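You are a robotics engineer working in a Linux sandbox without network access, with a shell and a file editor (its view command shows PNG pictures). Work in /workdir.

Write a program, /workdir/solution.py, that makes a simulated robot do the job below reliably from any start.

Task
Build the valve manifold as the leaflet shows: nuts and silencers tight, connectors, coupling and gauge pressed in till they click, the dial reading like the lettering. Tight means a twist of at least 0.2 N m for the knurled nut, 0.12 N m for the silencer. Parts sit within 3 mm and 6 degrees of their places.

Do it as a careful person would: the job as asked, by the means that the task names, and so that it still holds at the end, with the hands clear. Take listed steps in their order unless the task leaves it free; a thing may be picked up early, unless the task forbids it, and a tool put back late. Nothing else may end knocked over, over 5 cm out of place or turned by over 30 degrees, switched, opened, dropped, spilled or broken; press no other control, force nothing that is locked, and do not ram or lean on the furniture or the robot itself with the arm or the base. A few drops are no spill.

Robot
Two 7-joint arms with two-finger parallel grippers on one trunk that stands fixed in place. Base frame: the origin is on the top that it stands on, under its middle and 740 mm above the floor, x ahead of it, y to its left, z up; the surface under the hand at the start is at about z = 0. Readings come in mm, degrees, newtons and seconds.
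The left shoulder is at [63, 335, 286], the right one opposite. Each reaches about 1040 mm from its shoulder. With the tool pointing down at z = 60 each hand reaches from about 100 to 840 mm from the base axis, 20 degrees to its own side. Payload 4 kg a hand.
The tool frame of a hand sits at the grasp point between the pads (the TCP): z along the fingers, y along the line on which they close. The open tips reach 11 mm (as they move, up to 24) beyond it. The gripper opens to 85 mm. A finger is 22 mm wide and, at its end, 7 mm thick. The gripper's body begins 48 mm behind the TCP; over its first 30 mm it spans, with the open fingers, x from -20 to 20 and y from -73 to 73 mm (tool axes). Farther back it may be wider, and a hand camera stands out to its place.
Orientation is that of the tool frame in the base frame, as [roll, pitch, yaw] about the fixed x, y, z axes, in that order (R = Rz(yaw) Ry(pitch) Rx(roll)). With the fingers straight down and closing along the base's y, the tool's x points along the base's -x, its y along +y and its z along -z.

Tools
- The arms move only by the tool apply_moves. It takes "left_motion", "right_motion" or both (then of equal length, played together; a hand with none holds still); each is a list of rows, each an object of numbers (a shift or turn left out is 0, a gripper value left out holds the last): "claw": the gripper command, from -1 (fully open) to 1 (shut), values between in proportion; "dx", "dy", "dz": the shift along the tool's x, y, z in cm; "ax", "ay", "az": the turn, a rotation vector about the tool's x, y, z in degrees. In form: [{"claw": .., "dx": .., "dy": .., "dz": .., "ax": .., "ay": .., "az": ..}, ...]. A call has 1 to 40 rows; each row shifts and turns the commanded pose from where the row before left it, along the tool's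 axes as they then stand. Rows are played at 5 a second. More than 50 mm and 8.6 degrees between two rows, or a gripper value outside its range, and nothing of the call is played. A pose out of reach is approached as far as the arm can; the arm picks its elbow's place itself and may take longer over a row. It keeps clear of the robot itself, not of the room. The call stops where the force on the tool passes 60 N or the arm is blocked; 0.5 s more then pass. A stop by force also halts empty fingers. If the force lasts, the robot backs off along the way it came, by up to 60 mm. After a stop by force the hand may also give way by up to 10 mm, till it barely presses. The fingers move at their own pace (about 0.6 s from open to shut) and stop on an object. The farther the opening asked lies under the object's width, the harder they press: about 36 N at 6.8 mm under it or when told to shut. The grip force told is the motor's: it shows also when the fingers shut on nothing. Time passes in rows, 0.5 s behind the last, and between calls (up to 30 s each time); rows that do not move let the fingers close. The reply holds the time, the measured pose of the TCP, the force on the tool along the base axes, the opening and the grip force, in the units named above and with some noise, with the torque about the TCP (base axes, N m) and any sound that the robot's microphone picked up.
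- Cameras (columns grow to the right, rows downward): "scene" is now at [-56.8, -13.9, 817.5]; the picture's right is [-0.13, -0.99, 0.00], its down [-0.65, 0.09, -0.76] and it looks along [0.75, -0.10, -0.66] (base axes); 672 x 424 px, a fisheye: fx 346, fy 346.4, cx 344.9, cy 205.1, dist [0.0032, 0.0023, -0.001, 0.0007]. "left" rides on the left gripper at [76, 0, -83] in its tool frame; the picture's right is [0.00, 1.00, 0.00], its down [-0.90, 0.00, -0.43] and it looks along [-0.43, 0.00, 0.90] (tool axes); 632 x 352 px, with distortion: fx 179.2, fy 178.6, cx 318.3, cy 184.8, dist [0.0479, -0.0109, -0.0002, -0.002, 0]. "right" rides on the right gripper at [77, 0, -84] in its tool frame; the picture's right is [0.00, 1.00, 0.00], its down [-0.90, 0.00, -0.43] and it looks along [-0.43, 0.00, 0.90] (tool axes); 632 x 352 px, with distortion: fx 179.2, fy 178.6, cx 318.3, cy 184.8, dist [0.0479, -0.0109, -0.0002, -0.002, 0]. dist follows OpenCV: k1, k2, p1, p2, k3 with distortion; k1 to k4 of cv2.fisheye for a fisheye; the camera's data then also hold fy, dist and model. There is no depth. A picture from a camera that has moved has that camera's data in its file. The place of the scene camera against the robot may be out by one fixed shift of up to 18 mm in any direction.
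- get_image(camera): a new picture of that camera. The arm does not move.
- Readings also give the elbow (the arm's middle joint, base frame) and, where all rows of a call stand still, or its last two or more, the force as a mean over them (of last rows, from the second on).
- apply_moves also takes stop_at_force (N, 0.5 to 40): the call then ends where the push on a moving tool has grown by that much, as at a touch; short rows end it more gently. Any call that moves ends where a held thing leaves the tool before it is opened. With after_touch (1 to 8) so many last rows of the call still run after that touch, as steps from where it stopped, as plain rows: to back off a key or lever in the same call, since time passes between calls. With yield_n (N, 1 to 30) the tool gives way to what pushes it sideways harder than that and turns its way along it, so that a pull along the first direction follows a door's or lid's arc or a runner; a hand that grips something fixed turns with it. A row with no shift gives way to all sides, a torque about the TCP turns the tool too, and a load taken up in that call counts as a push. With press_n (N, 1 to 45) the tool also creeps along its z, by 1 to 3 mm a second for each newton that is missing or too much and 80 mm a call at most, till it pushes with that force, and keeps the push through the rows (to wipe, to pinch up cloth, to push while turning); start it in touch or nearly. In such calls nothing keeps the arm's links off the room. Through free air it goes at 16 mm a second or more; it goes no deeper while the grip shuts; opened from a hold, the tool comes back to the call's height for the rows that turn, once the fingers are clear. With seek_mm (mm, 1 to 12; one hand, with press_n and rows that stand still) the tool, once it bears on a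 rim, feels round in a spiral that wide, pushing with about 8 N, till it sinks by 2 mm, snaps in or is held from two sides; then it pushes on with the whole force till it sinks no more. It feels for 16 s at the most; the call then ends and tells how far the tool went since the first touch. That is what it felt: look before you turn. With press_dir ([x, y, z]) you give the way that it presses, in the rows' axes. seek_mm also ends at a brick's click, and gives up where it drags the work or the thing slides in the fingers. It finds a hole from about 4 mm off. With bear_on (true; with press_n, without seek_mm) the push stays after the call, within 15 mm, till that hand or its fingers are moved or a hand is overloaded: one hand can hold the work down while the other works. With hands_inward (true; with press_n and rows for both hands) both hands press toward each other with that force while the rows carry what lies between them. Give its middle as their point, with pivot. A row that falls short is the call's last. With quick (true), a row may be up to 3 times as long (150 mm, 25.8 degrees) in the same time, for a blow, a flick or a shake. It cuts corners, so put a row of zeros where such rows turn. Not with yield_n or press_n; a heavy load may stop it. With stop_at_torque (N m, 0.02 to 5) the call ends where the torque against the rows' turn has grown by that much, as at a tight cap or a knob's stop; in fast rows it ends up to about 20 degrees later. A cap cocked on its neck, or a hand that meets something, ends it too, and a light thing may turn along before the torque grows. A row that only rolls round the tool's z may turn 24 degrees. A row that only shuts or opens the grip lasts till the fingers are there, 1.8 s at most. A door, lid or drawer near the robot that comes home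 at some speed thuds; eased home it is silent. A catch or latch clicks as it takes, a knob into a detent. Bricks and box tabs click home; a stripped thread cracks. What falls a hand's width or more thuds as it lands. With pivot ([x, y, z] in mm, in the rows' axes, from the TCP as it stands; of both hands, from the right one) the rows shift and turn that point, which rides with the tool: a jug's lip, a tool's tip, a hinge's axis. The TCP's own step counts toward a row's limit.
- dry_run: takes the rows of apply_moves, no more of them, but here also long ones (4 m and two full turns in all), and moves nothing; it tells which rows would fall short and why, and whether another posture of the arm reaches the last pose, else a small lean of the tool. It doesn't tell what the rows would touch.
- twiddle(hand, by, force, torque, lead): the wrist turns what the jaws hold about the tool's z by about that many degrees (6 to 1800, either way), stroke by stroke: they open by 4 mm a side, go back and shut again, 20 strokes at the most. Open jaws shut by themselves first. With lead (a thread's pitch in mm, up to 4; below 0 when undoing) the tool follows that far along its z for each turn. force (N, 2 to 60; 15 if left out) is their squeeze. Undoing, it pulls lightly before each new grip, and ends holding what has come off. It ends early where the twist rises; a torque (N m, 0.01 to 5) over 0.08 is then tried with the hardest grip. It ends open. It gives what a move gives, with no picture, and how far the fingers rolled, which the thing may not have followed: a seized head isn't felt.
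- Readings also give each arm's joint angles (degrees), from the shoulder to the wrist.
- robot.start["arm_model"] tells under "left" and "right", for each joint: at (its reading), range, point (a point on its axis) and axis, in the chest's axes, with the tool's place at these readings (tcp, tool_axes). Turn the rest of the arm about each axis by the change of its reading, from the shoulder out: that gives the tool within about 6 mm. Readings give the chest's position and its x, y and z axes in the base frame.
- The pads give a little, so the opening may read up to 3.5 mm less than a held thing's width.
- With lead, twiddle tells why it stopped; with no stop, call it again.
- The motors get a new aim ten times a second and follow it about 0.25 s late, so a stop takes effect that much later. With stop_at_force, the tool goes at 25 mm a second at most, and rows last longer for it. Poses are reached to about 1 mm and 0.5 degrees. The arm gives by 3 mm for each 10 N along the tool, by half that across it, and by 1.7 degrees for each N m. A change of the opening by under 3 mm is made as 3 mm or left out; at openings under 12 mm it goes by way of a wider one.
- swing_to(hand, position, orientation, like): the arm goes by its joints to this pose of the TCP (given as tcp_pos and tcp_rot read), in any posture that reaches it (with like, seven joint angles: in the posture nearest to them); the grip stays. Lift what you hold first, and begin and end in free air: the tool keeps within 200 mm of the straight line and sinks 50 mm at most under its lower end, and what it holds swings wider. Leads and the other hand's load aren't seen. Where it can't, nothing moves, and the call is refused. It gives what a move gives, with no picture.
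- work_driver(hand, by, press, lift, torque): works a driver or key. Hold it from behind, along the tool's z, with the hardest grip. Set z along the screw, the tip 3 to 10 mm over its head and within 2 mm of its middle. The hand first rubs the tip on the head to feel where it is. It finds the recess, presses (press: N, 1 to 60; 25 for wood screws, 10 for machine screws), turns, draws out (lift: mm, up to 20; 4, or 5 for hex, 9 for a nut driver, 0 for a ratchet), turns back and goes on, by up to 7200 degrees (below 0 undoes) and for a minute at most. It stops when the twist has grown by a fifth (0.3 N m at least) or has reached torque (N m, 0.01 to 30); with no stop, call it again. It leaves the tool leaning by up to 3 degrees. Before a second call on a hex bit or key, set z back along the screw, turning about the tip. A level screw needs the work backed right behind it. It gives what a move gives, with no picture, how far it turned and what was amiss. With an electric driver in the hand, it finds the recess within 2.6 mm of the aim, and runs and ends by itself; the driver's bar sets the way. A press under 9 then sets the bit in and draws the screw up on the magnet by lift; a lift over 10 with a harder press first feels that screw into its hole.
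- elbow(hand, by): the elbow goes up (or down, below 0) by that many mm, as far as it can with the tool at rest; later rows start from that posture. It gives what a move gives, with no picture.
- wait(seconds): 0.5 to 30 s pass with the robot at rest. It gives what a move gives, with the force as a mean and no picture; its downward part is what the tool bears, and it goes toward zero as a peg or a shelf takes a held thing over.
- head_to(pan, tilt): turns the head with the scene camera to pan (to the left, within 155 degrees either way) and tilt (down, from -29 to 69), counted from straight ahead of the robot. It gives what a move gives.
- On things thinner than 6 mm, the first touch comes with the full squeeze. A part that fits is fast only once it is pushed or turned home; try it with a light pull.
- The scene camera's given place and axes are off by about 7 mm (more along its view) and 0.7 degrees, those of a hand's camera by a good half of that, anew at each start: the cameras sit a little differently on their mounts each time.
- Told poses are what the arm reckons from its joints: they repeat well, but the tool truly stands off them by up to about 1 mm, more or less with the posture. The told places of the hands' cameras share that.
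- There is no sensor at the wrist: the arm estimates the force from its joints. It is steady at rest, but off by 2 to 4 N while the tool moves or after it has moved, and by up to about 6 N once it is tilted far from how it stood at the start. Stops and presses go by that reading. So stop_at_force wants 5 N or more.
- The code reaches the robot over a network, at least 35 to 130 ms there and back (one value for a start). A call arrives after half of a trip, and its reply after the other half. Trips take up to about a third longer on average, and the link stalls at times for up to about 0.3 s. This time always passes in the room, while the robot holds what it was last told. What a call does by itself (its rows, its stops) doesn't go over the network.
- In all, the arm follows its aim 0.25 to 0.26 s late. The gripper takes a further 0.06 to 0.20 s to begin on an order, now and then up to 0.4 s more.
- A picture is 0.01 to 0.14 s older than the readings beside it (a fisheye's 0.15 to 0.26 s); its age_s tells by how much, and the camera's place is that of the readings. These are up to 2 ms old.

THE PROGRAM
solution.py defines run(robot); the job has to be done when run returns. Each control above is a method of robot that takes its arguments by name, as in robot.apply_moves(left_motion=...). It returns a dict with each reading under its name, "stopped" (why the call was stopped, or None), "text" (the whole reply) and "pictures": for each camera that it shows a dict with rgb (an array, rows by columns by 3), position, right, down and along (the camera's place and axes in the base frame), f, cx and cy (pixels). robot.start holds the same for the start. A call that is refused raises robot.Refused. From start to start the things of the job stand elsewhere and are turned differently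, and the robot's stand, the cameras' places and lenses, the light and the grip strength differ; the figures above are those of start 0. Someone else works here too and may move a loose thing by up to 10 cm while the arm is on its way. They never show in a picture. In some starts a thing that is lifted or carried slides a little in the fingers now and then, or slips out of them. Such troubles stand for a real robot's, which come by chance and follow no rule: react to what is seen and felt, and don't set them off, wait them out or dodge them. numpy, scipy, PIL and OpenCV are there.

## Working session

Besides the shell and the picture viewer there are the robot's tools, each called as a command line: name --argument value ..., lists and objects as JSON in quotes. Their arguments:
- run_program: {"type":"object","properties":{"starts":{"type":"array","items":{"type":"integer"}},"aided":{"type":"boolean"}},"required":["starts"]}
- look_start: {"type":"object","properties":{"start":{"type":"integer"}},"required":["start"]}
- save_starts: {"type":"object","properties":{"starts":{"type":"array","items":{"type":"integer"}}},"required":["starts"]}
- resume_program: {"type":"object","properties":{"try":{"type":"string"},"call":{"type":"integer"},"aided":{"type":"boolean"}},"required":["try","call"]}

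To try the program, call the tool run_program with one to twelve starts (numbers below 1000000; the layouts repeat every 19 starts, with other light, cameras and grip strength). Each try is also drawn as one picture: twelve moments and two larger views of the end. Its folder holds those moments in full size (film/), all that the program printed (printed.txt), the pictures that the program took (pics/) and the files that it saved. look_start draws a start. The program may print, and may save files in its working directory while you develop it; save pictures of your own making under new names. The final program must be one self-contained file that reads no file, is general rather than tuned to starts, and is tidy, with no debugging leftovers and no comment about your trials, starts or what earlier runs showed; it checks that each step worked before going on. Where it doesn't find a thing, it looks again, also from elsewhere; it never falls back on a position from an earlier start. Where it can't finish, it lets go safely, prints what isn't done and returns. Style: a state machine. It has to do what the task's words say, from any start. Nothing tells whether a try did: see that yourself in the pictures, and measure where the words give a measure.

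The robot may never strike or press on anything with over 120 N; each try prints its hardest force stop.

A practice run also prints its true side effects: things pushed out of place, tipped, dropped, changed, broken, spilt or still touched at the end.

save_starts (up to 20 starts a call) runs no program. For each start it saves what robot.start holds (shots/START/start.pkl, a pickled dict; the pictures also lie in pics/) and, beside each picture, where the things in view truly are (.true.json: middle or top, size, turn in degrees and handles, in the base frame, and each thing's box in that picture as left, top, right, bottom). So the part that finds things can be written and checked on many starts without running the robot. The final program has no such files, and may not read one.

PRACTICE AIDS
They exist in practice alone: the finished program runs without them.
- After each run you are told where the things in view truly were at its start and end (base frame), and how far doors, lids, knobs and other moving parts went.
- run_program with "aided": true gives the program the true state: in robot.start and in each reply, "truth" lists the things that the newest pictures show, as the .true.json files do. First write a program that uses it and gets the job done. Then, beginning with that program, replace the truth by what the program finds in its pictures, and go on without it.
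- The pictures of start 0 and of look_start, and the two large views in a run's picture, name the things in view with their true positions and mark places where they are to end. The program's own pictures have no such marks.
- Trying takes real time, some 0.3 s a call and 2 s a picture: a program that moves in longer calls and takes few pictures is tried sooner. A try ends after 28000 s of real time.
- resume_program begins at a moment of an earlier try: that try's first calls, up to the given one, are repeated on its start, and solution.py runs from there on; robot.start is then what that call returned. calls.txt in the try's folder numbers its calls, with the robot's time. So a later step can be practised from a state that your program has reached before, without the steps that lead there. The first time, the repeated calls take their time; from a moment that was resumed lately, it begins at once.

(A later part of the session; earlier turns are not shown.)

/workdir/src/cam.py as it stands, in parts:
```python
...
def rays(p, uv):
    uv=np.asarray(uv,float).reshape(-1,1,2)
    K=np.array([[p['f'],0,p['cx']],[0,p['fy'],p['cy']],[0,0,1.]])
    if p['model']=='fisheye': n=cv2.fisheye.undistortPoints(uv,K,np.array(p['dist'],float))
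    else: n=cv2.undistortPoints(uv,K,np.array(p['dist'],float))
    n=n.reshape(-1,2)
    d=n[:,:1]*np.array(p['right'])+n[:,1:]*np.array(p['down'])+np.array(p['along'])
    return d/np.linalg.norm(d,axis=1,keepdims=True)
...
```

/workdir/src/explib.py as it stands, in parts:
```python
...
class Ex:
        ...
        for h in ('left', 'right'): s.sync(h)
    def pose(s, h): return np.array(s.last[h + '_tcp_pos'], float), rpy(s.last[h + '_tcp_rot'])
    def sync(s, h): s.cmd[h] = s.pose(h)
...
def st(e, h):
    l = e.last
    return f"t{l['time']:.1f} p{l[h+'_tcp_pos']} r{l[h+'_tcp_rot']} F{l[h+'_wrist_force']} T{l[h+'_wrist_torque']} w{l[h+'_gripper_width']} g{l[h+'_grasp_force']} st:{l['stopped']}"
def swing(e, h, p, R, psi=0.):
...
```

View /workdir/tmp/m.png

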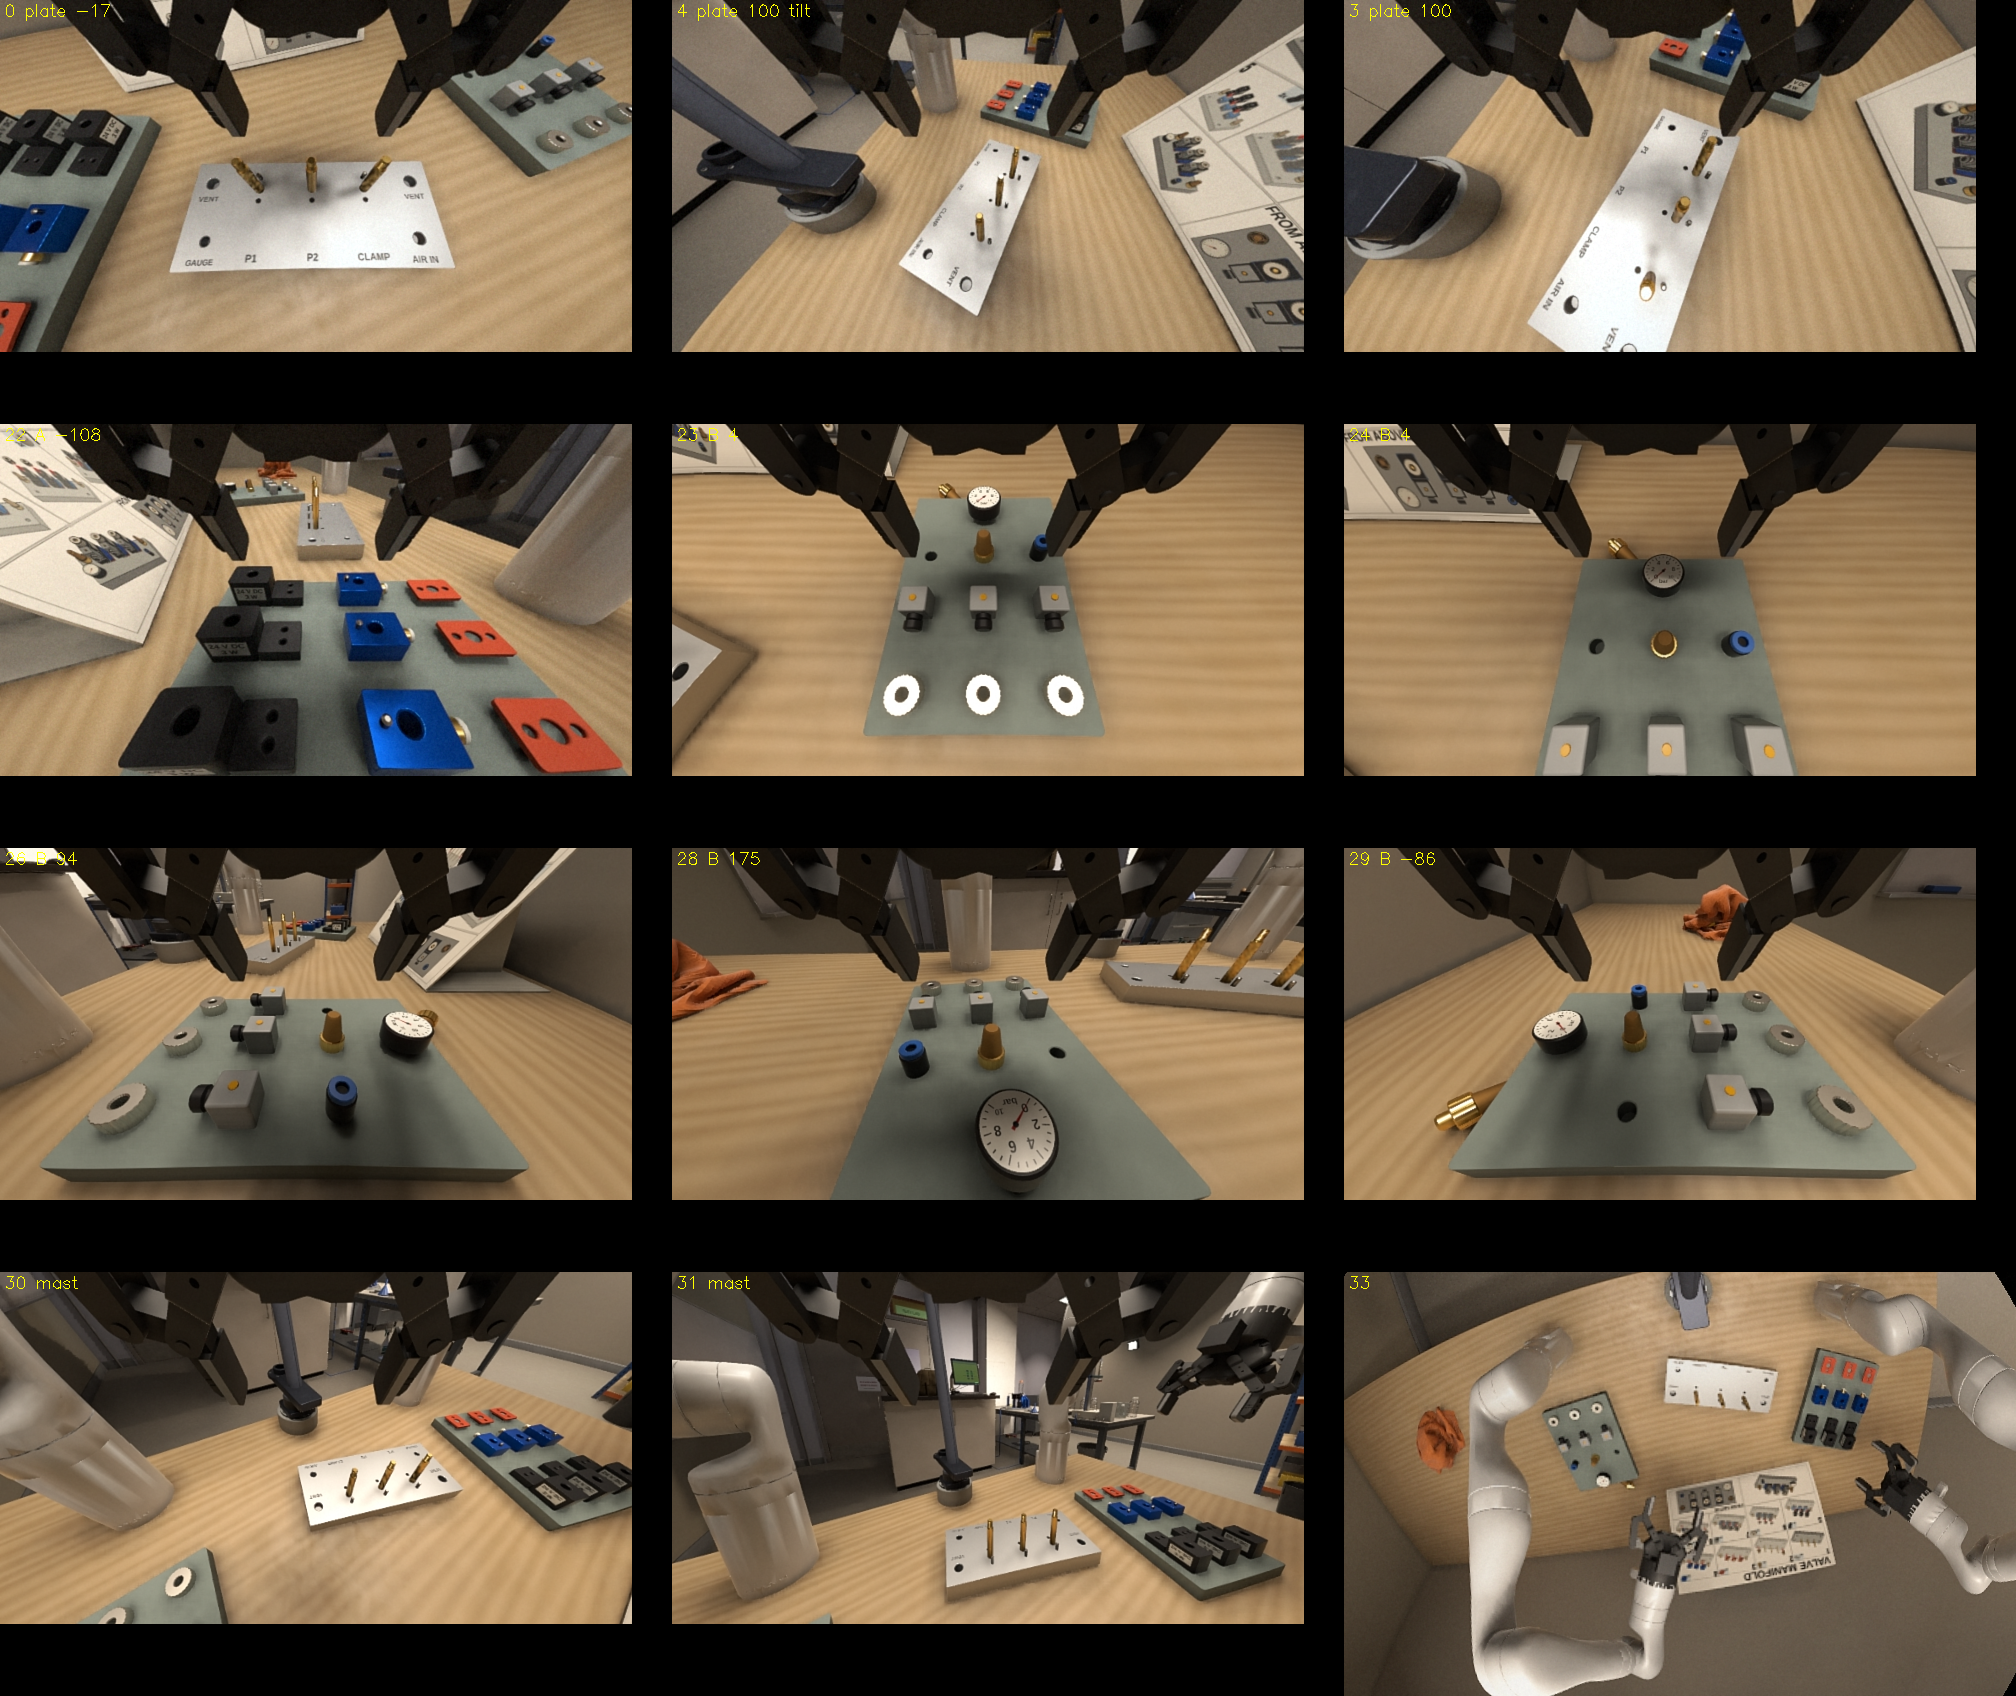

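```bash
cd /workdir; cat > src/a_geometry.py <<'E'
import itertools
import math

import cv2
import numpy as np
from scipy.spatial.transform import Rotation

# ---------------------------------------------------------------------------
# Poses: 4 x 4 matrices, millimetres and degrees
# ---------------------------------------------------------------------------

UP = np.array([0., 0., 1.])
ARMS = ('left', 'right')


def vec(*v):
    return np.array(v, float)


def unit(v):
    return v / (np.linalg.norm(v, axis=-1, keepdims=True) + 1e-12)


def pose(p=(0, 0, 0), R=None):
    T = np.eye(4)
    T[:3, 3] = p
    if R is not None:
        T[:3, :3] = R
    return T


def shift(x=0., y=0., z=0.):
    return pose((x, y, z))


def turn(axis, degrees):
    """Rotation about the axis 0, 1 or 2."""
    c, s = math.cos(math.radians(degrees)), math.sin(math.radians(degrees))
    i, j = (axis + 1) % 3, (axis + 2) % 3
    T = np.eye(4)
    T[i, i], T[i, j], T[j, i], T[j, j] = c, -s, s, c
    return T


def flat_pose(x, y, yaw, z=0.):
    return shift(x, y, z) @ turn(2, yaw)


def inverse(T):
    return pose(-T[:3, :3].T @ T[:3, 3], T[:3, :3].T)


def carry(T, points):
    return np.asarray(points, float) @ T[:3, :3].T + T[:3, 3]


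def rotation(rotvec):
    return cv2.Rodrigues(np.radians(np.asarray(rotvec, float)))[0]


def rotvec(R):
    return Rotation.from_matrix(R).as_rotvec(degrees=True)


def nudged(T, delta):
    """T shifted and turned in its own axes by the six numbers of delta."""
    return T @ pose(delta[:3], rotation(delta[3:]))


def offset(A, B):
    """The six numbers that nudge A into B."""
    D = inverse(A) @ B
    return np.r_[D[:3, 3], rotvec(D[:3, :3])]


def moved(T, by):
    return shift(*by) @ T


def heading(T):
    return math.degrees(math.atan2(T[1, 0], T[0, 0]))


def angle_between(a, b):
    return math.degrees(math.acos(float(np.clip(unit(a) @ unit(b), -1, 1))))


def wrap(degrees):
    return (degrees + 180.) % 360. - 180.


def gap(A, B):
    """Distance and angle between two poses."""
    d = offset(A, B)
    return float(np.linalg.norm(d[:3])), float(np.linalg.norm(d[3:]))


def blend(A, B, t):
    R = A[:3, :3] @ rotation(t * rotvec(A[:3, :3].T @ B[:3, :3]))
    return pose(A[:3, 3] + t * (B[:3, 3] - A[:3, 3]), R)


def aligning(a, b):
    """The shortest rotation that takes direction a to direction b."""
    axis = np.cross(a, b)
    if np.linalg.norm(axis) < 1e-9:
        axis = np.cross(a, vec(1, 0, 0) if abs(a[0]) < .9 else vec(0, 1, 0))
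    return rotation(unit(axis) * angle_between(a, b))


# ---------------------------------------------------------------------------
# Shapes: unions of convex solids, with round marks on their faces
# ---------------------------------------------------------------------------

class Solid:
    """A convex solid lofted through rings of equally many points."""

    def __init__(self, rings, colour, frame=None):
        rings = np.array(rings, float)
        if frame is not None:
            rings = carry(frame, rings)
        self.colour, self.rings = colour, rings
        self.corners = rings.reshape(-1, 3)
        self.middle = self.corners.mean(0)
        self.radius = np.linalg.norm(self.corners - self.middle, axis=1).max()
        after = np.roll(rings, -1, 1)
        sides = unit(np.cross(after[:-1] - rings[:-1] + after[1:] - rings[1:], rings[1:] - rings[:-1]))
        top = unit(np.cross(rings[-1] - rings[-1].mean(0), after[-1] - rings[-1].mean(0)).sum(0))
        n = rings.shape[1]
        self.bands = np.concatenate([np.tile(-top, (1, n, 1)), sides, np.tile(top, (1, n, 1))])
        self.normals = np.concatenate([sides.reshape(-1, 3), [-top, top]])
        self.levels = (self.corners @ self.normals.T).max(0)

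    def edges(self):
        """Both ends of every edge and the normals of the two faces that meet in it."""
        rings, bands = self.rings, self.bands
        round_edges = rings, np.roll(rings, -1, 1), bands[:-1], bands[1:]
        long_edges = rings[:-1], rings[1:], np.roll(bands[1:-1], 1, 1), bands[1:-1]
        return [np.concatenate([a.reshape(-1, 3), b.reshape(-1, 3)]) for a, b in zip(round_edges, long_edges)]

    def distance(self, points):
        """Signed distance; somewhat too small off the edges."""
        return (points @ self.normals.T - self.levels).max(-1)

    def entry(self, origin, rays):
        """Multiples of the rays at which they enter the solid (inf for a miss)."""
        slope = rays @ self.normals.T
        slope[np.abs(slope) < 1e-9] = 1e-9
        t = (self.levels - self.normals @ origin) / slope
        near = np.where(slope < 0, t, -np.inf).max(1)
        far = np.where(slope > 0, t, np.inf).min(1)
        return np.where((near < far) & (far > 0), near, np.inf)


def block(x, y, z, colour, corner=0., bevel=0., frame=None):
    """A box over the ranges x, y and z, with rounded upright edges and bevelled ends."""
    def ring(height, inset):
        r = max(corner - inset, .05) if corner else 0.
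        points = []
        for k, (sx, sy) in enumerate(((1, 1), (-1, 1), (-1, -1), (1, -1))):
            cx, cy = x[sx > 0] - sx * (r + inset), y[sy > 0] - sy * (r + inset)
            for a in np.radians(90 * k + (np.linspace(0, 90, 4) if corner else vec(45))):
                points.append((cx + r * math.cos(a), cy + r * math.sin(a), height))
        return points
    steps = [(z[0], 0.), (z[1], 0.)]
    if bevel:
        steps = [(z[0], bevel), (z[0] + bevel, 0.), (z[1] - bevel, 0.), (z[1], bevel)]
    return Solid([ring(*step) for step in steps], colour, frame)


def turned(profile, colour, frame=None, sides=20):
    """A solid of revolution about z through (height, radius) pairs."""
    a = np.arange(sides) * 2 * np.pi / sides
    grow = 2 / (1 + math.cos(math.pi / sides))
    return Solid([np.c_[grow * r * np.cos(a), grow * r * np.sin(a), np.full(sides, z)] for z, r in profile],
                 colour, frame)


class Mark:
    """A hole or a spot: a disc about the z axis of a frame."""

    def __init__(self, frame, radius, colour):
        self.frame, self.radius, self.colour = frame, radius, colour

    def edges(self):
        a = np.arange(16) * np.pi / 8
        ring = carry(self.frame, np.c_[np.cos(a), np.sin(a), 0 * a] * self.radius * 1.02)
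        normal = np.tile(self.frame[:3, 2], (16, 1))
        return [ring, np.roll(ring, -1, 0), normal, normal]


class Shape:
    """Solids and marks, with samples of their edges and surfaces."""

    def __init__(self, solids, marks=(), spacing=2.5):
        self.solids, self.marks = list(solids), list(marks)
        self.corners = np.concatenate([s.corners for s in self.solids])
        self.low, self.high = self.corners.min(0), self.corners.max(0)
        self.middle = (self.low + self.high) / 2
        self.radius = np.linalg.norm(self.corners - self.middle, axis=1).max()
        samples = []
        for index, piece in enumerate(self.solids + self.marks):
            a, b, first, second = piece.edges()
            length = np.linalg.norm(b - a, axis=1)
            count = np.maximum(np.round(length / spacing), 1).astype(int)
            k = np.repeat(np.arange(len(a)), count)
            t = np.concatenate([(np.arange(c) + .5) / c for c in count])[:, None]
            weight = np.minimum(length / count / spacing, 1.)[k]
            samples.append(np.c_[a[k] + t * (b - a)[k], unit(b - a)[k], first[k], second[k], weight,
                                 np.full(len(k), index)])
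        samples = np.concatenate(samples)
        samples = samples[samples[:, 12] > .2]
        self.points, self.tangents, self.first, self.second = np.split(samples[:, :12], 4, axis=1)
        self.weights, self.piece = samples[:, 12], samples[:, 13].astype(int)
        self.is_mark = self.piece >= len(self.solids)
        self.is_crease = (self.first * self.second).sum(1) < .5

    def distance(self, points):
        return np.min([s.distance(points) for s in self.solids], axis=0)

    def entry(self, origin, rays):
        """Nearest entry of each ray and the index of the solid that it meets."""
        t = np.full((len(self.solids), len(rays)), np.inf)
        directions = unit(rays)
        for i, solid in enumerate(self.solids):
            to_middle = solid.middle - origin
            near = np.flatnonzero(to_middle @ to_middle - (directions @ to_middle) ** 2 < solid.radius ** 2)
            if len(near):
                t[i, near] = solid.entry(origin, rays[near])
        return t.min(0), t.argmin(0)
E
cat > tmp/ortho.py <<'E'
import sys,pickle,cv2,numpy as np
exec(open('/workdir/src/a_geometry.py').read())
np.set_printoptions(precision=2,suppress=True,linewidth=170)
def campose(p):
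    R=np.c_[p['right'],p['down'],p['along']]; U,_,V=np.linalg.svd(R)
    return pose(p['position'],U@V)
def proj(p,C,P,k=(0,0,0,0)):
    Q=carry(inverse(C),P); x,y=Q[...,0]/Q[...,2],Q[...,1]/Q[...,2]
    k1,k2,p1,p2,k3=p['dist']; k1=k1+k[3]; r2=x*x+y*y; s=1+r2*(k1+r2*(k2+r2*k3))
    return np.stack([p['f']*(1+k[0])*(x*s+2*p1*x*y+p2*(r2+2*x*x))+p['cx']+k[1],p['fy']*(1+k[0])*(y*s+p1*(r2+2*y*y)+2*p2*x*y)+p['cy']+k[2]],-1)
def ortho(p,C,T,xr,yr,sc,grid=10,gain=1.):
    xs=np.arange(xr[0],xr[1],1/sc); ys=np.arange(yr[1],yr[0],-1/sc)
    X,Y=np.meshgrid(xs,ys); uv=proj(p,C,carry(T,np.stack([X,Y,0*X],-1))).astype(np.float32)
    im=cv2.remap(np.ascontiguousarray(p['rgb'][:,:,::-1]),uv[...,0],uv[...,1],cv2.INTER_CUBIC)
    if gain!=1: im=(255*(im/255.)**(1/gain)).astype(np.uint8)
    if grid:
        for x in np.arange(np.ceil(xr[0]/grid)*grid,xr[1],grid):
            for y in np.arange(np.ceil(yr[0]/grid)*grid,yr[1],grid):
                c=(int(round((x-xr[0])*sc)),int(round((yr[1]-y)*sc)))
                cv2.drawMarker(im,c,(0,0,255) if x==0 or y==0 else (0,255,0),cv2.MARKER_CROSS,5,1)
    return im
E
cat > tmp/o1.py <<'E'
exec(open('/workdir/tmp/ortho.py').read())
S=pickle.load(open('runs/004_start16/shots.pkl','rb'))
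for s in range(0,19,4):
    d=pickle.load(open(f'shots/{s}/start.pkl','rb'))['pictures']['left']; print(d['cx'],d['cy'],d['dist'])
T=flat_pose(235,35,-107,22)
ims=[ortho(S[i]['pic'],campose(S[i]['pic']),T,(-140,140),(-65,65),3.5) for i in (0,5,8,13)]
cv2.imwrite('tmp/m.png',np.vstack([np.hstack(ims[:2]),np.hstack(ims[2:])]))
E
python3 tmp/o1.py
```

```text
318.3 184.8 [ 0.05 -0.01 -0.   -0.    0.  ]
318.3 184.8 [ 0.05 -0.01 -0.   -0.    0.  ]
318.3 184.8 [ 0.05 -0.01 -0.   -0.    0.  ]
318.3 184.8 [ 0.05 -0.01 -0.   -0.    0.  ]
318.3 184.8 [ 0.05 -0.01 -0.   -0.    0.  ]
```

View /workdir/tmp/m.png

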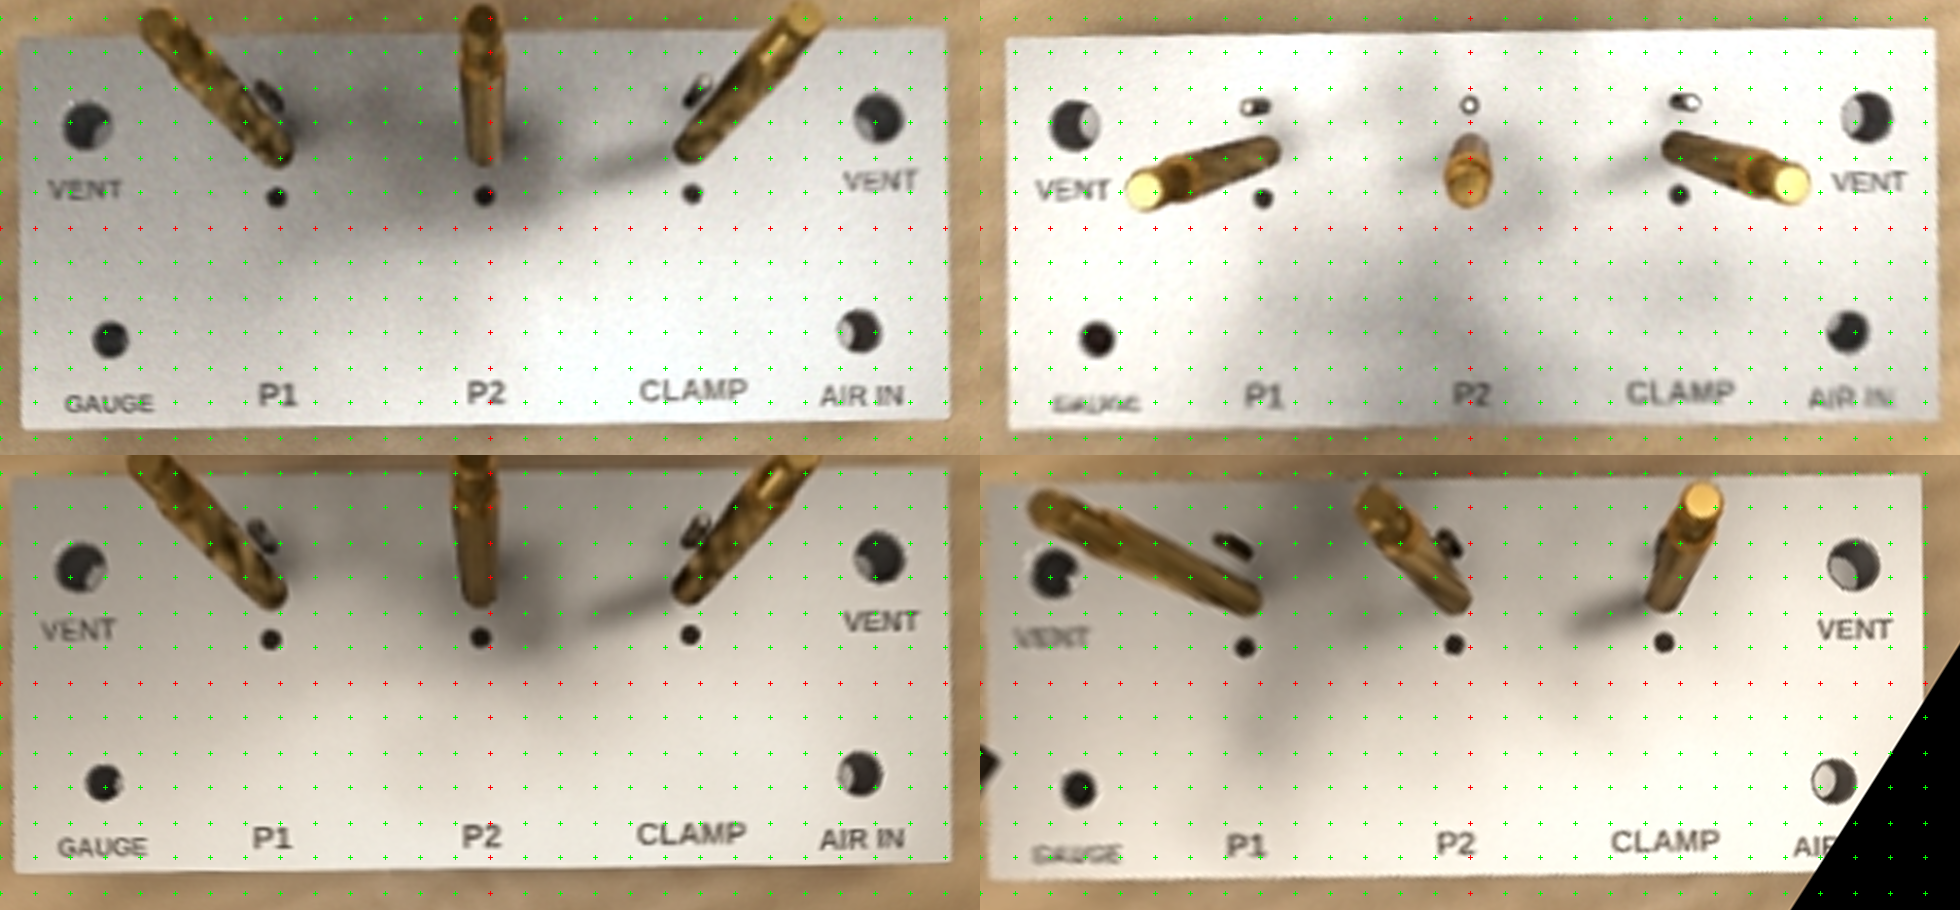

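```bash
cd /workdir; cat > src/c_vision.py <<'E'


# ---------------------------------------------------------------------------
# Pictures and the fitting of shapes to their edges
# ---------------------------------------------------------------------------

class View:
    """One picture with its camera; mount holds the corrections of the cameras' told poses."""

    def __init__(self, camera, picture, mounts, tools, widths):
        self.camera, self.mounts, self.tools, self.widths = camera, mounts, tools, widths
        self.rgb = np.asarray(picture['rgb'])
        self.rows, self.columns = self.rgb.shape[:2]
        u, _, v = np.linalg.svd(np.c_[picture['right'], picture['down'], picture['along']])
        self.told = pose(picture['position'], u @ v)
        self.focal = vec(picture['f'], picture.get('fy', picture['f']))
        self.centre = vec(picture['cx'], picture['cy'])
        self.dist = np.zeros(5)
        self.dist[:len(picture.get('dist', []))] = picture.get('dist', [])
        self.fisheye = picture.get('model') == 'fisheye'
        self.cache = {}

    @property
    def pose(self):
        return self.told @ self.mounts[self.camera]

    @property
    def eye(self):
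        return self.pose[:3, 3]

    @property
    def tones(self):
        """The picture on a scale that keeps edges between dark faces."""
        if 'tones' not in self.cache:
            self.cache['tones'] = cv2.GaussianBlur(np.sqrt(self.rgb.astype(np.float32) + 8), (0, 0), .6)
        return self.cache['tones']

    def lens(self, Q):
        """Pixels of points given in the camera's own axes."""
        depth = np.maximum(Q[..., 2], 1e-3)
        x, y = Q[..., 0] / depth, Q[..., 1] / depth
        r2 = x * x + y * y
        if self.fisheye:
            r = np.sqrt(r2) + 1e-9
            a = np.arctan(r)
            s = a * np.polyval(np.r_[self.dist[3::-1], 1.], a * a) / r
            return np.stack([x * s, y * s], -1) * self.focal + self.centre
        k1, k2, p1, p2, k3 = self.dist
        r2 = np.minimum(r2, 4.5)
        s = 1 + r2 * (k1 + r2 * (k2 + r2 * k3))
        xy = [x * s + 2 * p1 * x * y + p2 * (r2 + 2 * x * x), y * s + p1 * (r2 + 2 * y * y) + 2 * p2 * x * y]
        return np.stack(xy, -1) * self.focal + self.centre

    def project(self, points):
        return self.lens(carry(inverse(self.pose), points))

    def rays(self, pixels):
        K = np.array([[self.focal[0], 0, self.centre[0]], [0, self.focal[1], self.centre[1]], [0, 0, 1]])
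        pixels = np.asarray(pixels, float).reshape(-1, 1, 2)
        if self.fisheye:
            xy = cv2.fisheye.undistortPoints(pixels, K, self.dist[:4])
        else:
            xy = cv2.undistortPoints(pixels, K, self.dist)
        return unit(np.c_[xy.reshape(-1, 2), np.ones(len(pixels))]) @ self.pose[:3, :3].T

    def on_level(self, pixels, z):
        rays = self.rays(pixels)
        return self.eye + rays * ((z - self.eye[2]) / np.minimum(rays[:, 2:], -1e-3))

    def within(self, pixels, margin=3):
        return ((pixels > margin) & (pixels < vec(self.columns, self.rows) - 1 - margin)).all(-1)

    def hands(self):
        """The two grippers as they stood for this picture."""
        return [(hand_shape(self.widths[arm]), self.tools[arm]) for arm in ARMS]


def sample(image, pixels):
    """Bilinear samples of an image at an array of pixels."""
    flat = np.asarray(pixels, np.float32).reshape(-1, 2)
    padded = np.resize(flat, ((len(flat) // 512 + 1) * 512, 2)) if len(flat) else np.zeros((512, 2), np.float32)
    values = cv2.remap(image, padded.reshape(-1, 512, 2), None, cv2.INTER_LINEAR, borderMode=cv2.BORDER_REPLICATE)
    return values.reshape(len(padded), -1)[:len(flat)].reshape(np.shape(pixels)[:-1] + image.shape[2:])


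def hidden(eye, points, bodies, slack=1.):
    """Which of the points lie behind one of the (shape, pose) bodies."""
    result = np.zeros(len(points), bool)
    if not len(points):
        return result
    reach = np.linalg.norm(points - eye, axis=1)
    directions = (points - eye) / reach[:, None]
    for shape, T in bodies:
        to_middle = carry(T, shape.middle) - eye
        along = np.clip(directions @ to_middle, 0, reach)
        near = np.linalg.norm(directions * along[:, None] - to_middle, axis=1) < shape.radius
        near = np.flatnonzero(near & ~result)
        if len(near):
            t, _ = shape.entry(carry(inverse(T), eye), directions[near] @ T[:3, :3])
            result[near] = (t > 0) & (t < reach[near] - slack)
    return result


def visible_edges(view, shape, T, others):
    """Indices of the shape's edge samples that the view shows, and which of them are outlines."""
    eye = carry(inverse(T), view.eye)
    to_eye = unit(eye - shape.points)
    first, second = (shape.first * to_eye).sum(1), (shape.second * to_eye).sum(1)
    outline = (first > 0) != (second > 0)
    crease = shape.is_crease & (first > 0) & (second > 0)
    keep = np.where(shape.is_mark, first > .25, outline | crease)
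    keep &= np.abs((shape.tangents * to_eye).sum(1)) < .95
    index = np.flatnonzero(keep)
    points = carry(T, shape.points[index])
    inside = view.within(view.project(points)) & (points[:, 2] > -1.5)
    index, points = index[inside], points[inside]
    lifted = points + (.25 * (shape.first + shape.second)[index]) @ T[:3, :3].T
    shown = ~hidden(view.eye, lifted, [(shape, T)] + list(others), .5)
    return index[shown], outline[index[shown]]


def find_edges(view, pixels, normals, reach):
    """Offsets along the normals to the likeliest edges of the picture, with their strengths."""
    steps = np.arange(-reach - 1.5, reach + 1.6, .5)
    along = normals[:, ::-1] * vec(1, -1)
    line = pixels[:, None] + steps[None, :, None] * normals[:, None]
    profile = sum(sample(view.tones, line + k * along[:, None]) for k in (-1, 0, 1)) / 3
    slope = np.linalg.norm(profile[:, 2:] - profile[:, :-2], axis=2)
    left, middle, right = slope[:, :-2], slope[:, 1:-1], slope[:, 2:]
    places = steps[2:-2]
    peak = (middle >= left) & (middle > right) & (middle > .22)
    merit = np.where(peak, np.sqrt(middle) * np.exp(-.5 * (places / (.8 * reach)) ** 2), 0)
    rows, best = np.arange(len(pixels)), merit.argmax(1)
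    a, b, c = left[rows, best], middle[rows, best], right[rows, best]
    fine = np.clip(.25 * (a - c) / np.minimum(a - 2 * b + c, -1e-6), -.3, .3)
    return places[best] + fine, np.where(merit[rows, best] > 0, b, 0.)


class Fit:
    """A shape whose pose is sought, in the room or (with a holder) in that hand's tool frame."""

    def __init__(self, shape, T, sigma, holder=None):
        self.shape, self.pose, self.prior, self.holder = shape, T, T, holder
        self.sigma = np.asarray(sigma, float)
        self.match = self.seen = 0.
        self.spread = self.sigma

    def in_room(self, view):
        return view.tools[self.holder] @ self.pose if self.holder else self.pose


def edge_equations(view, fit, index, reach):
    """Residuals in pixels, weights, and derivatives by the shape's pose and by the camera's."""
    shape = fit.shape
    M = inverse(view.pose) @ fit.in_room(view)
    P = shape.points[index]
    Q = carry(M, P)
    pixels = view.lens(Q)
    J = np.stack([(view.lens(Q + .01 * e) - pixels) / .01 for e in np.eye(3)], -1)
    tangents = np.einsum('nij,nj->ni', J, shape.tangents[index] @ M[:3, :3].T)
    normals = unit(tangents[:, ::-1] * vec(1, -1))
    residual, strength = find_edges(view, pixels, normals, reach)
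    by_q = np.einsum('ni,nij->nj', normals, J)
    by_p = by_q @ M[:3, :3]
    by_shape = np.c_[by_p, np.radians(np.cross(P, by_p))]
    by_camera = -np.c_[by_q, np.radians(np.cross(Q, by_q))]
    length = shape.weights[index] * np.minimum(np.linalg.norm(tangents, axis=1), 1.5)
    return residual, length, np.minimum(strength, 1.), by_shape, by_camera


def refine(fits, views, others=(), reaches=(5, 3, 2, 1.5, 1.5), cameras=None):
    """Draws the shapes' edges onto those of the pictures; cameras = {name: sigma} are calibrated along."""
    cameras = cameras or {}
    names = list(cameras)
    size = 6 * (len(fits) + len(names))
    shown = {}
    for step, reach in enumerate(reaches):
        H, g = np.zeros((size, size)), np.zeros(size)
        for i, fit in enumerate(fits):
            matched = total = 0.
            for k, view in enumerate(views):
                if step % 2 == 0:
                    rest = [(f.shape, f.in_room(view)) for f in fits if f is not fit]
                    rest += list(others) + view.hands()
                    shown[i, k] = visible_edges(view, fit.shape, fit.in_room(view), rest)
                index, outline = shown[i, k]
                if len(index) < 4:
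                    continue
                r, length, strength, by_shape, by_camera = edge_equations(view, fit, index, reach)
                length = length * np.where(outline | fit.shape.is_mark[index], 1., .4)
                w = length * strength / (1 + (r / (.35 * reach)) ** 2) ** 2
                matched += (length * (strength > 0) * (np.abs(r) < 1.)).sum()
                total += length.sum()
                slots, J = np.arange(6 * i, 6 * i + 6), by_shape
                if view.camera in cameras:
                    first = 6 * (len(fits) + names.index(view.camera))
                    slots, J = np.r_[slots, first:first + 6], np.c_[by_shape, by_camera]
                H[np.ix_(slots, slots)] += J.T @ (J * w[:, None])
                g[slots] += J.T @ (w * r)
            fit.seen, fit.match = total, matched / max(total, 1e-6)
        pulls = [(offset(f.pose, f.prior), f.sigma) for f in fits]
        pulls += [(offset(views[0].mounts[n], np.eye(4)), np.asarray(cameras[n], float)) for n in names]
        stiffness = np.concatenate([1 / sigma ** 2 for _, sigma in pulls])
        covariance = np.linalg.inv(H + np.diag(stiffness))
        delta = covariance @ (g + stiffness * np.concatenate([pull for pull, _ in pulls]))
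        for i, fit in enumerate(fits):
            fit.pose = nudged(fit.pose, delta[6 * i:6 * i + 6])
            fit.spread = np.sqrt(np.diag(covariance))[6 * i:6 * i + 6]
        for i, name in enumerate(names, len(fits)):
            views[0].mounts[name] = nudged(views[0].mounts[name], delta[6 * i:6 * i + 6])
    return fits
E
cat > src/b_models.py <<'E'


def spot(x, y, z, diameter, colour='dark'):
    return Mark(shift(x, y, z), diameter / 2, colour)


_hands = {}


def tip_reach(width):
    """How far the fingertips stand beyond the TCP at this opening."""
    return math.sqrt(66.57 ** 2 - (min(width, 85.4) / 2 + 12.3) ** 2) - 26.5


def hand_shape(width):
    width = round(width)
    if width not in _hands:
        tip, y = min(tip_reach(width), 24.), width / 2
        solids = [block((-38, 38), (-40, 40), (-140, -60), 'hand')]
        for side in (turn(2, 0), turn(2, 180)):
            solids += [block((-12, 12), (y - .5, y + 9), (tip - 40, tip + .5), 'hand', frame=side),
                       block((-14, 14), (y, y + 30), (tip - 65, tip - 25), 'hand', frame=side),
                       block((-20, 20), (0, y + 32), (-90, tip - 45), 'hand', frame=side)]
        _hands[width] = Shape(solids, spacing=50)
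    return _hands[width]

PT = 25
PLATE = Shape([block((-130, 130), (-55, 55), (0, PT), 'alu', corner=1)]
   + [turned([(PT, 5), (83, 5)], 'brass', shift(x, 22)) for x in (-58, 0, 58)],
   [spot(x, 30, PT, 14) for x in (-111, 111)] + [spot(-105, -30, PT, 10), spot(105, -30, PT, 12)] + [spot(x, 9, PT, 6) for x in (-58, 0, 58)], spacing=3)
E
cat > tmp/dev.py <<'E'
import sys,pickle,time,glob,os
import numpy as np
np.set_printoptions(precision=2,suppress=True,linewidth=170)
for f in sorted(glob.glob('/workdir/src/[a-h]_*.py')): exec(compile(open(f).read(),f,'exec'))
def rpy(a): return Rotation.from_euler('xyz',a,degrees=True).as_matrix()
def mkview(s,mounts):
    return View(s['cam'],s['pic'],mounts,{a:pose(s[a+'_tcp_pos'],rpy(s[a+'_tcp_rot'])) for a in ARMS},{a:s[a+'_gripper_width'] for a in ARMS})
def load(run,mounts=None):
    if not os.path.isdir(f'/workdir/runs/{run}'): run=os.path.basename(glob.glob(f'/workdir/runs/{run}_*')[0])
    S=pickle.load(open(f'/workdir/runs/{run}/shots.pkl','rb'))
    mounts=mounts or {c:np.eye(4) for c in ('left','right','scene')}
    V=[mkview(s,mounts) for s in S]
    for v,s in zip(V,S): v.tag=s['tag']; v.raw=s
    return V,mounts
def overlay(view,bodies,sc=3,box=None,others=(),gain=1.,pad=25,dots=True):
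    im=view.rgb[:,:,::-1]
    if gain!=1: im=(255*(im/255.)**(1/gain)).astype(np.uint8)
    pts=[]
    for i,(sh,T) in enumerate(bodies):
        idx,o=visible_edges(view,sh,T,[b for j,b in enumerate(bodies) if j!=i]+list(others)+view.hands())
        pts.append(view.project(carry(T,sh.points[idx])))
    pts=np.concatenate(pts) if pts else np.zeros((0,2))
    if box=='auto':
        if len(pts)==0: box=(0,0,40,40)
        else:
            a=np.maximum(pts.min(0)-pad,0).astype(int); b=np.minimum(pts.max(0)+pad,[view.columns,view.rows]).astype(int); box=(a[0],a[1],b[0],b[1])
    x0,y0,x1,y1=box or (0,0,view.columns,view.rows)
    if sc>20: sc=sc/max(x1-x0,y1-y0)
    im=cv2.resize(np.ascontiguousarray(im[y0:y1,x0:x1]),None,fx=sc,fy=sc,interpolation=cv2.INTER_CUBIC)
    if dots:
      for p in pts:
        c=((p-[x0,y0]+.5)*sc-.5); cv2.circle(im,(int(round(c[0])),int(round(c[1]))),1 if sc>2.5 else 0,(0,255,0),-1)
    return im
def tile(ims,cols,out='/workdir/tmp/m.png',labels=None):
    h=max(i.shape[0] for i in ims); w=max(i.shape[1] for i in ims)
    M=np.zeros((-(-len(ims)//cols)*h,cols*w,3),np.uint8)
    for k,i in enumerate(ims):
        r,c=divmod(k,cols); M[r*h:r*h+i.shape[0],c*w:c*w+i.shape[1]]=i
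        if labels: cv2.putText(M,str(labels[k]),(c*w+3,r*h+14),0,.5,(0,255,255),1)
    cv2.imwrite(out,M)
def ortho(view,T,xr,yr,sc,grid=5,gain=1.):
    xs=np.arange(xr[0],xr[1],1/sc); ys=np.arange(yr[1],yr[0],-1/sc)
    X,Y=np.meshgrid(xs,ys); uv=view.project(carry(T,np.stack([X,Y,0*X],-1))).astype(np.float32)
    im=cv2.remap(np.ascontiguousarray(view.rgb[:,:,::-1]),uv[...,0],uv[...,1],cv2.INTER_CUBIC)
    if gain!=1: im=(255*(im/255.)**(1/gain)).astype(np.uint8)
    if grid:
        for x in np.arange(np.ceil(xr[0]/grid)*grid,xr[1],grid):
            for y in np.arange(np.ceil(yr[0]/grid)*grid,yr[1],grid):
                c=(int(round((x-xr[0])*sc)),int(round((yr[1]-y)*sc)))
                cv2.drawMarker(im,c,(0,0,255) if x==0 or y==0 else (0,255,0),cv2.MARKER_CROSS,5 if x%(2*grid)==0 and y%(2*grid)==0 else 2,1)
    return im
def desc(T): return f"p{np.round(T[:3,3],2)} yaw{heading(T):.2f} tilt{angle_between(T[:3,2],UP):.2f}"
def fitdims(build,dims,poses,views,others=(),free=None,sigma=(3,3,3,2,2,2),its=4,reach=(3,2,1.5,1.5),holder=None,prior=2.):
    """joint fit of named dims and poses; build(dims)->Shape with a huge spacing-independent sample layout"""
    dims=dict(dims); free=free or list(dims)
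    fits=[Fit(None,T,sigma,holder) for T in poses]; d0=dict(dims)
    for it in range(its):
        sh=build(dims)
        for f in fits: f.shape=sh
        alt=[]
        for k in free:
            d=dict(dims); d[k]+=1e-4; s2=build(d)
            if len(s2.points)!=len(sh.points): d[k]-=2e-4; s2=build(d); alt.append((sh.points-s2.points)/1e-4 if len(s2.points)==len(sh.points) else 0*sh.points)
            else: alt.append((s2.points-sh.points)/1e-4)
        n=len(free)+6*len(fits); H=np.zeros((n,n)); g=np.zeros(n); rs=[]
        for i,f in enumerate(fits):
            for v in views:
                idx,o=visible_edges(v,sh,f.in_room(v),[(sh,q.in_room(v)) for q in fits if q is not f]+list(others)+v.hands())
                if len(idx)<4: continue
                r,l,s,Js,Jc=edge_equations(v,f,idx,reach[min(it,len(reach)-1)])
                w=l*s/(1+(r/.6)**2)**2*np.where(o|sh.is_mark[idx],1,.4); rs.append(r[s>0])
                J=np.zeros((len(idx),n)); J[:,:len(free)]=np.stack([(a[idx]*Js[:,:3]).sum(1) for a in alt],1); J[:,len(free)+6*i:len(free)+6*i+6]=Js
                H+=J.T@(J*w[:,None]); g+=J.T@(w*r)
        st=np.r_[np.full(len(free),1/prior**2),np.tile(1/np.array(sigma,float)**2,len(fits))]
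        pull=np.r_[[d0[k]-dims[k] for k in free],np.concatenate([offset(f.pose,f.prior) for f in fits])]
        C=np.linalg.inv(H+np.diag(st)); dl=C@(g+st*pull)
        for j,k in enumerate(free): dims[k]+=dl[j]
        for i,f in enumerate(fits): f.pose=nudged(f.pose,dl[len(free)+6*i:len(free)+6*i+6])
    print(' '.join(f'{k}={dims[k]:.2f}({np.sqrt(C[j,j]):.2f})' for j,k in enumerate(free)),'| med r',np.median(np.abs(np.concatenate(rs))).round(2))
    for f in fits: print('   ',desc(f.pose))
    return build(dims),[f.pose for f in fits],dims
E
cat > tmp/c1.py <<'E'
exec(open('/workdir/tmp/dev.py').read())
V,M=load('004')
T=flat_pose(235,35,-106.6)
for arm,vs in (('left',V[:8]),('right',V[8:16])):
    f=Fit(PLATE,T,[5,5,5,1,1,3]); t=time.time()
    refine([f],vs,reaches=(8,6,4,3,2,1.5,1.5,1.5),cameras={arm:[4,4,4,.5,.5,.5]})
    print(arm,desc(f.pose),f.match,f.spread,offset(np.eye(4),M[arm]),time.time()-t)
    for v in vs:
        g=Fit(PLATE,f.pose,[5,5,5,1,1,3]); refine([g],[v],reaches=(2,1.5,1.5)); print('   ',offset(f.pose,g.pose),round(g.match,2))
def build(d):
    PT=25
    return Shape([block((-130-d['ex'],130+d['ex']),(-55-d['ex'],55+d['ex']),(d['z0'],PT),'alu',corner=1)]
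   + [turned([(PT,d['r']),(d['h1'],d['r'])],'brass',shift(x*d['p'],d['sy'])) for x in (-1,0,1)]
   + [turned([(d['h1'],d['r2']),(d['h2'],d['r2'])],'brass',shift(x*d['p'],d['sy'])) for x in (-1,0,1)]
   + [turned([(PT,d['rp']),(d['hp'],d['rp'])],'steel',shift(x*d['p'],d['py'])) for x in (-1,0,1)],
   [spot(x*d['vx'],d['vy'],PT,d['vd']) for x in (-1,1)]+[spot(d['gx'],d['gy'],PT,d['gd']),spot(d['ax'],d['ay'],PT,d['ad'])]+[spot(x*d['p'],d['hy'],PT,d['hd']) for x in (-1,0,1)],spacing=3)
d=dict(ex=0,z0=0,r=5,h1=83,r2=4,h2=97,p=58,sy=22,rp=2,hp=35,py=35,vx=111,vy=30,vd=14,gx=-105,gy=-30,gd=10,ax=105,ay=-30,ad=12,hy=9,hd=6)
for vs in (V[:8],V[8:16]):
    sh,P,d2=fitdims(build,d,[f.pose],vs,its=5)
pickle.dump(M,open('tmp/m004.pkl','wb'))
tile([overlay(V[i],[(sh,P[0])],950,'auto',pad=8) for i in (8,12)],2)
E
python3 tmp/c1.py
```

```text
left p[234.97  35.76   0.89] yaw-106.69 tilt0.19 0.9490002291885167 [0.05 0.04 0.54 0.08 0.04 0.19] [-0.41  0.8   0.43  0.06 -0.22  0.21] 0.1487884521484375
    [ 0.04 -0.09 -0.04 -0.05  0.02  0.03] 0.96
    [ 0.05 -0.25 -0.06  0.1  -0.09 -0.  ] 0.92
    [-0.04  0.04 -0.01 -0.04 -0.    0.  ] 0.94
    [-0.04 -0.04 -0.14 -0.03 -0.03 -0.03] 0.96
    [-0.17 -0.63 -0.88 -0.77  0.19  0.01] 0.99
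    [ 0.06  0.18  0.3   0.17 -0.04  0.01] 0.95
    [0.19 0.07 0.07 0.03 0.03 0.01] 0.95
    [-0.01 -0.    0.04  0.04  0.1  -0.  ] 0.95
right p[236.43  36.02   2.02] yaw-106.56 tilt0.03 0.9552478419397072 [0.05 0.04 0.56 0.07 0.05 0.18] [-1.83 -1.61  0.17 -0.    0.08  0.19] 0.1378037929534912
    [ 0.   -0.11 -0.01  0.01 -0.02  0.04] 0.96
    [-0.1  -0.6   0.19 -0.15 -0.05 -0.05] 0.96
    [ 0.05 -0.06  0.23 -0.05 -0.03  0.02] 0.96
    [-0.03  0.2   0.1  -0.02  0.16  0.03] 0.97
    [ 0.37 -0.2  -0.24 -0.1  -0.1  -0.02] 0.97
    [-0.05  0.21 -0.05 -0.07  0.01  0.  ] 0.94
    [-0.07  0.03  0.03 -0.06  0.11 -0.04] 0.94
    [ 0.41 -0.09 -0.02 -0.02 -0.09 -0.09] 0.97
ex=0.04(0.04) z0=-0.63(0.91) r=4.68(0.06) h1=83.65(0.39) r2=3.85(0.07) h2=97.41(0.45) p=58.07(0.08) sy=22.05(0.12) rp=2.07(0.15) hp=35.26(0.98) py=35.36(0.20) vx=110.95(0.16) vy=30.00(0.15) vd=13.65(0.21) gx=-105.23(0.24) gy=-30.05(0.24) gd=9.42(0.33) ax=104.69(0.21) ay=-29.67(0.20) ad=11.96(0.28) hy=8.99(0.17) hd=4.78(0.23) | med r 0.22
    p[234.96  35.77   0.82] yaw-106.69 tilt0.22
ex=0.02(0.05) z0=-1.84(0.65) r=4.74(0.06) h1=82.56(0.37) r2=3.85(0.07) h2=96.20(0.39) p=58.10(0.07) sy=22.09(0.12) rp=2.25(0.13) hp=35.36(0.85) py=35.22(0.17) vx=110.86(0.14) vy=29.89(0.14) vd=14.14(0.19) gx=-105.03(0.24) gy=-29.92(0.21) gd=9.89(0.31) ax=104.99(0.19) ay=-29.87(0.18) ad=11.88(0.25) hy=9.06(0.17) hd=4.95(0.23) | med r 0.21
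    p[236.43  36.01   2.  ] yaw-106.57 tilt0.03
```

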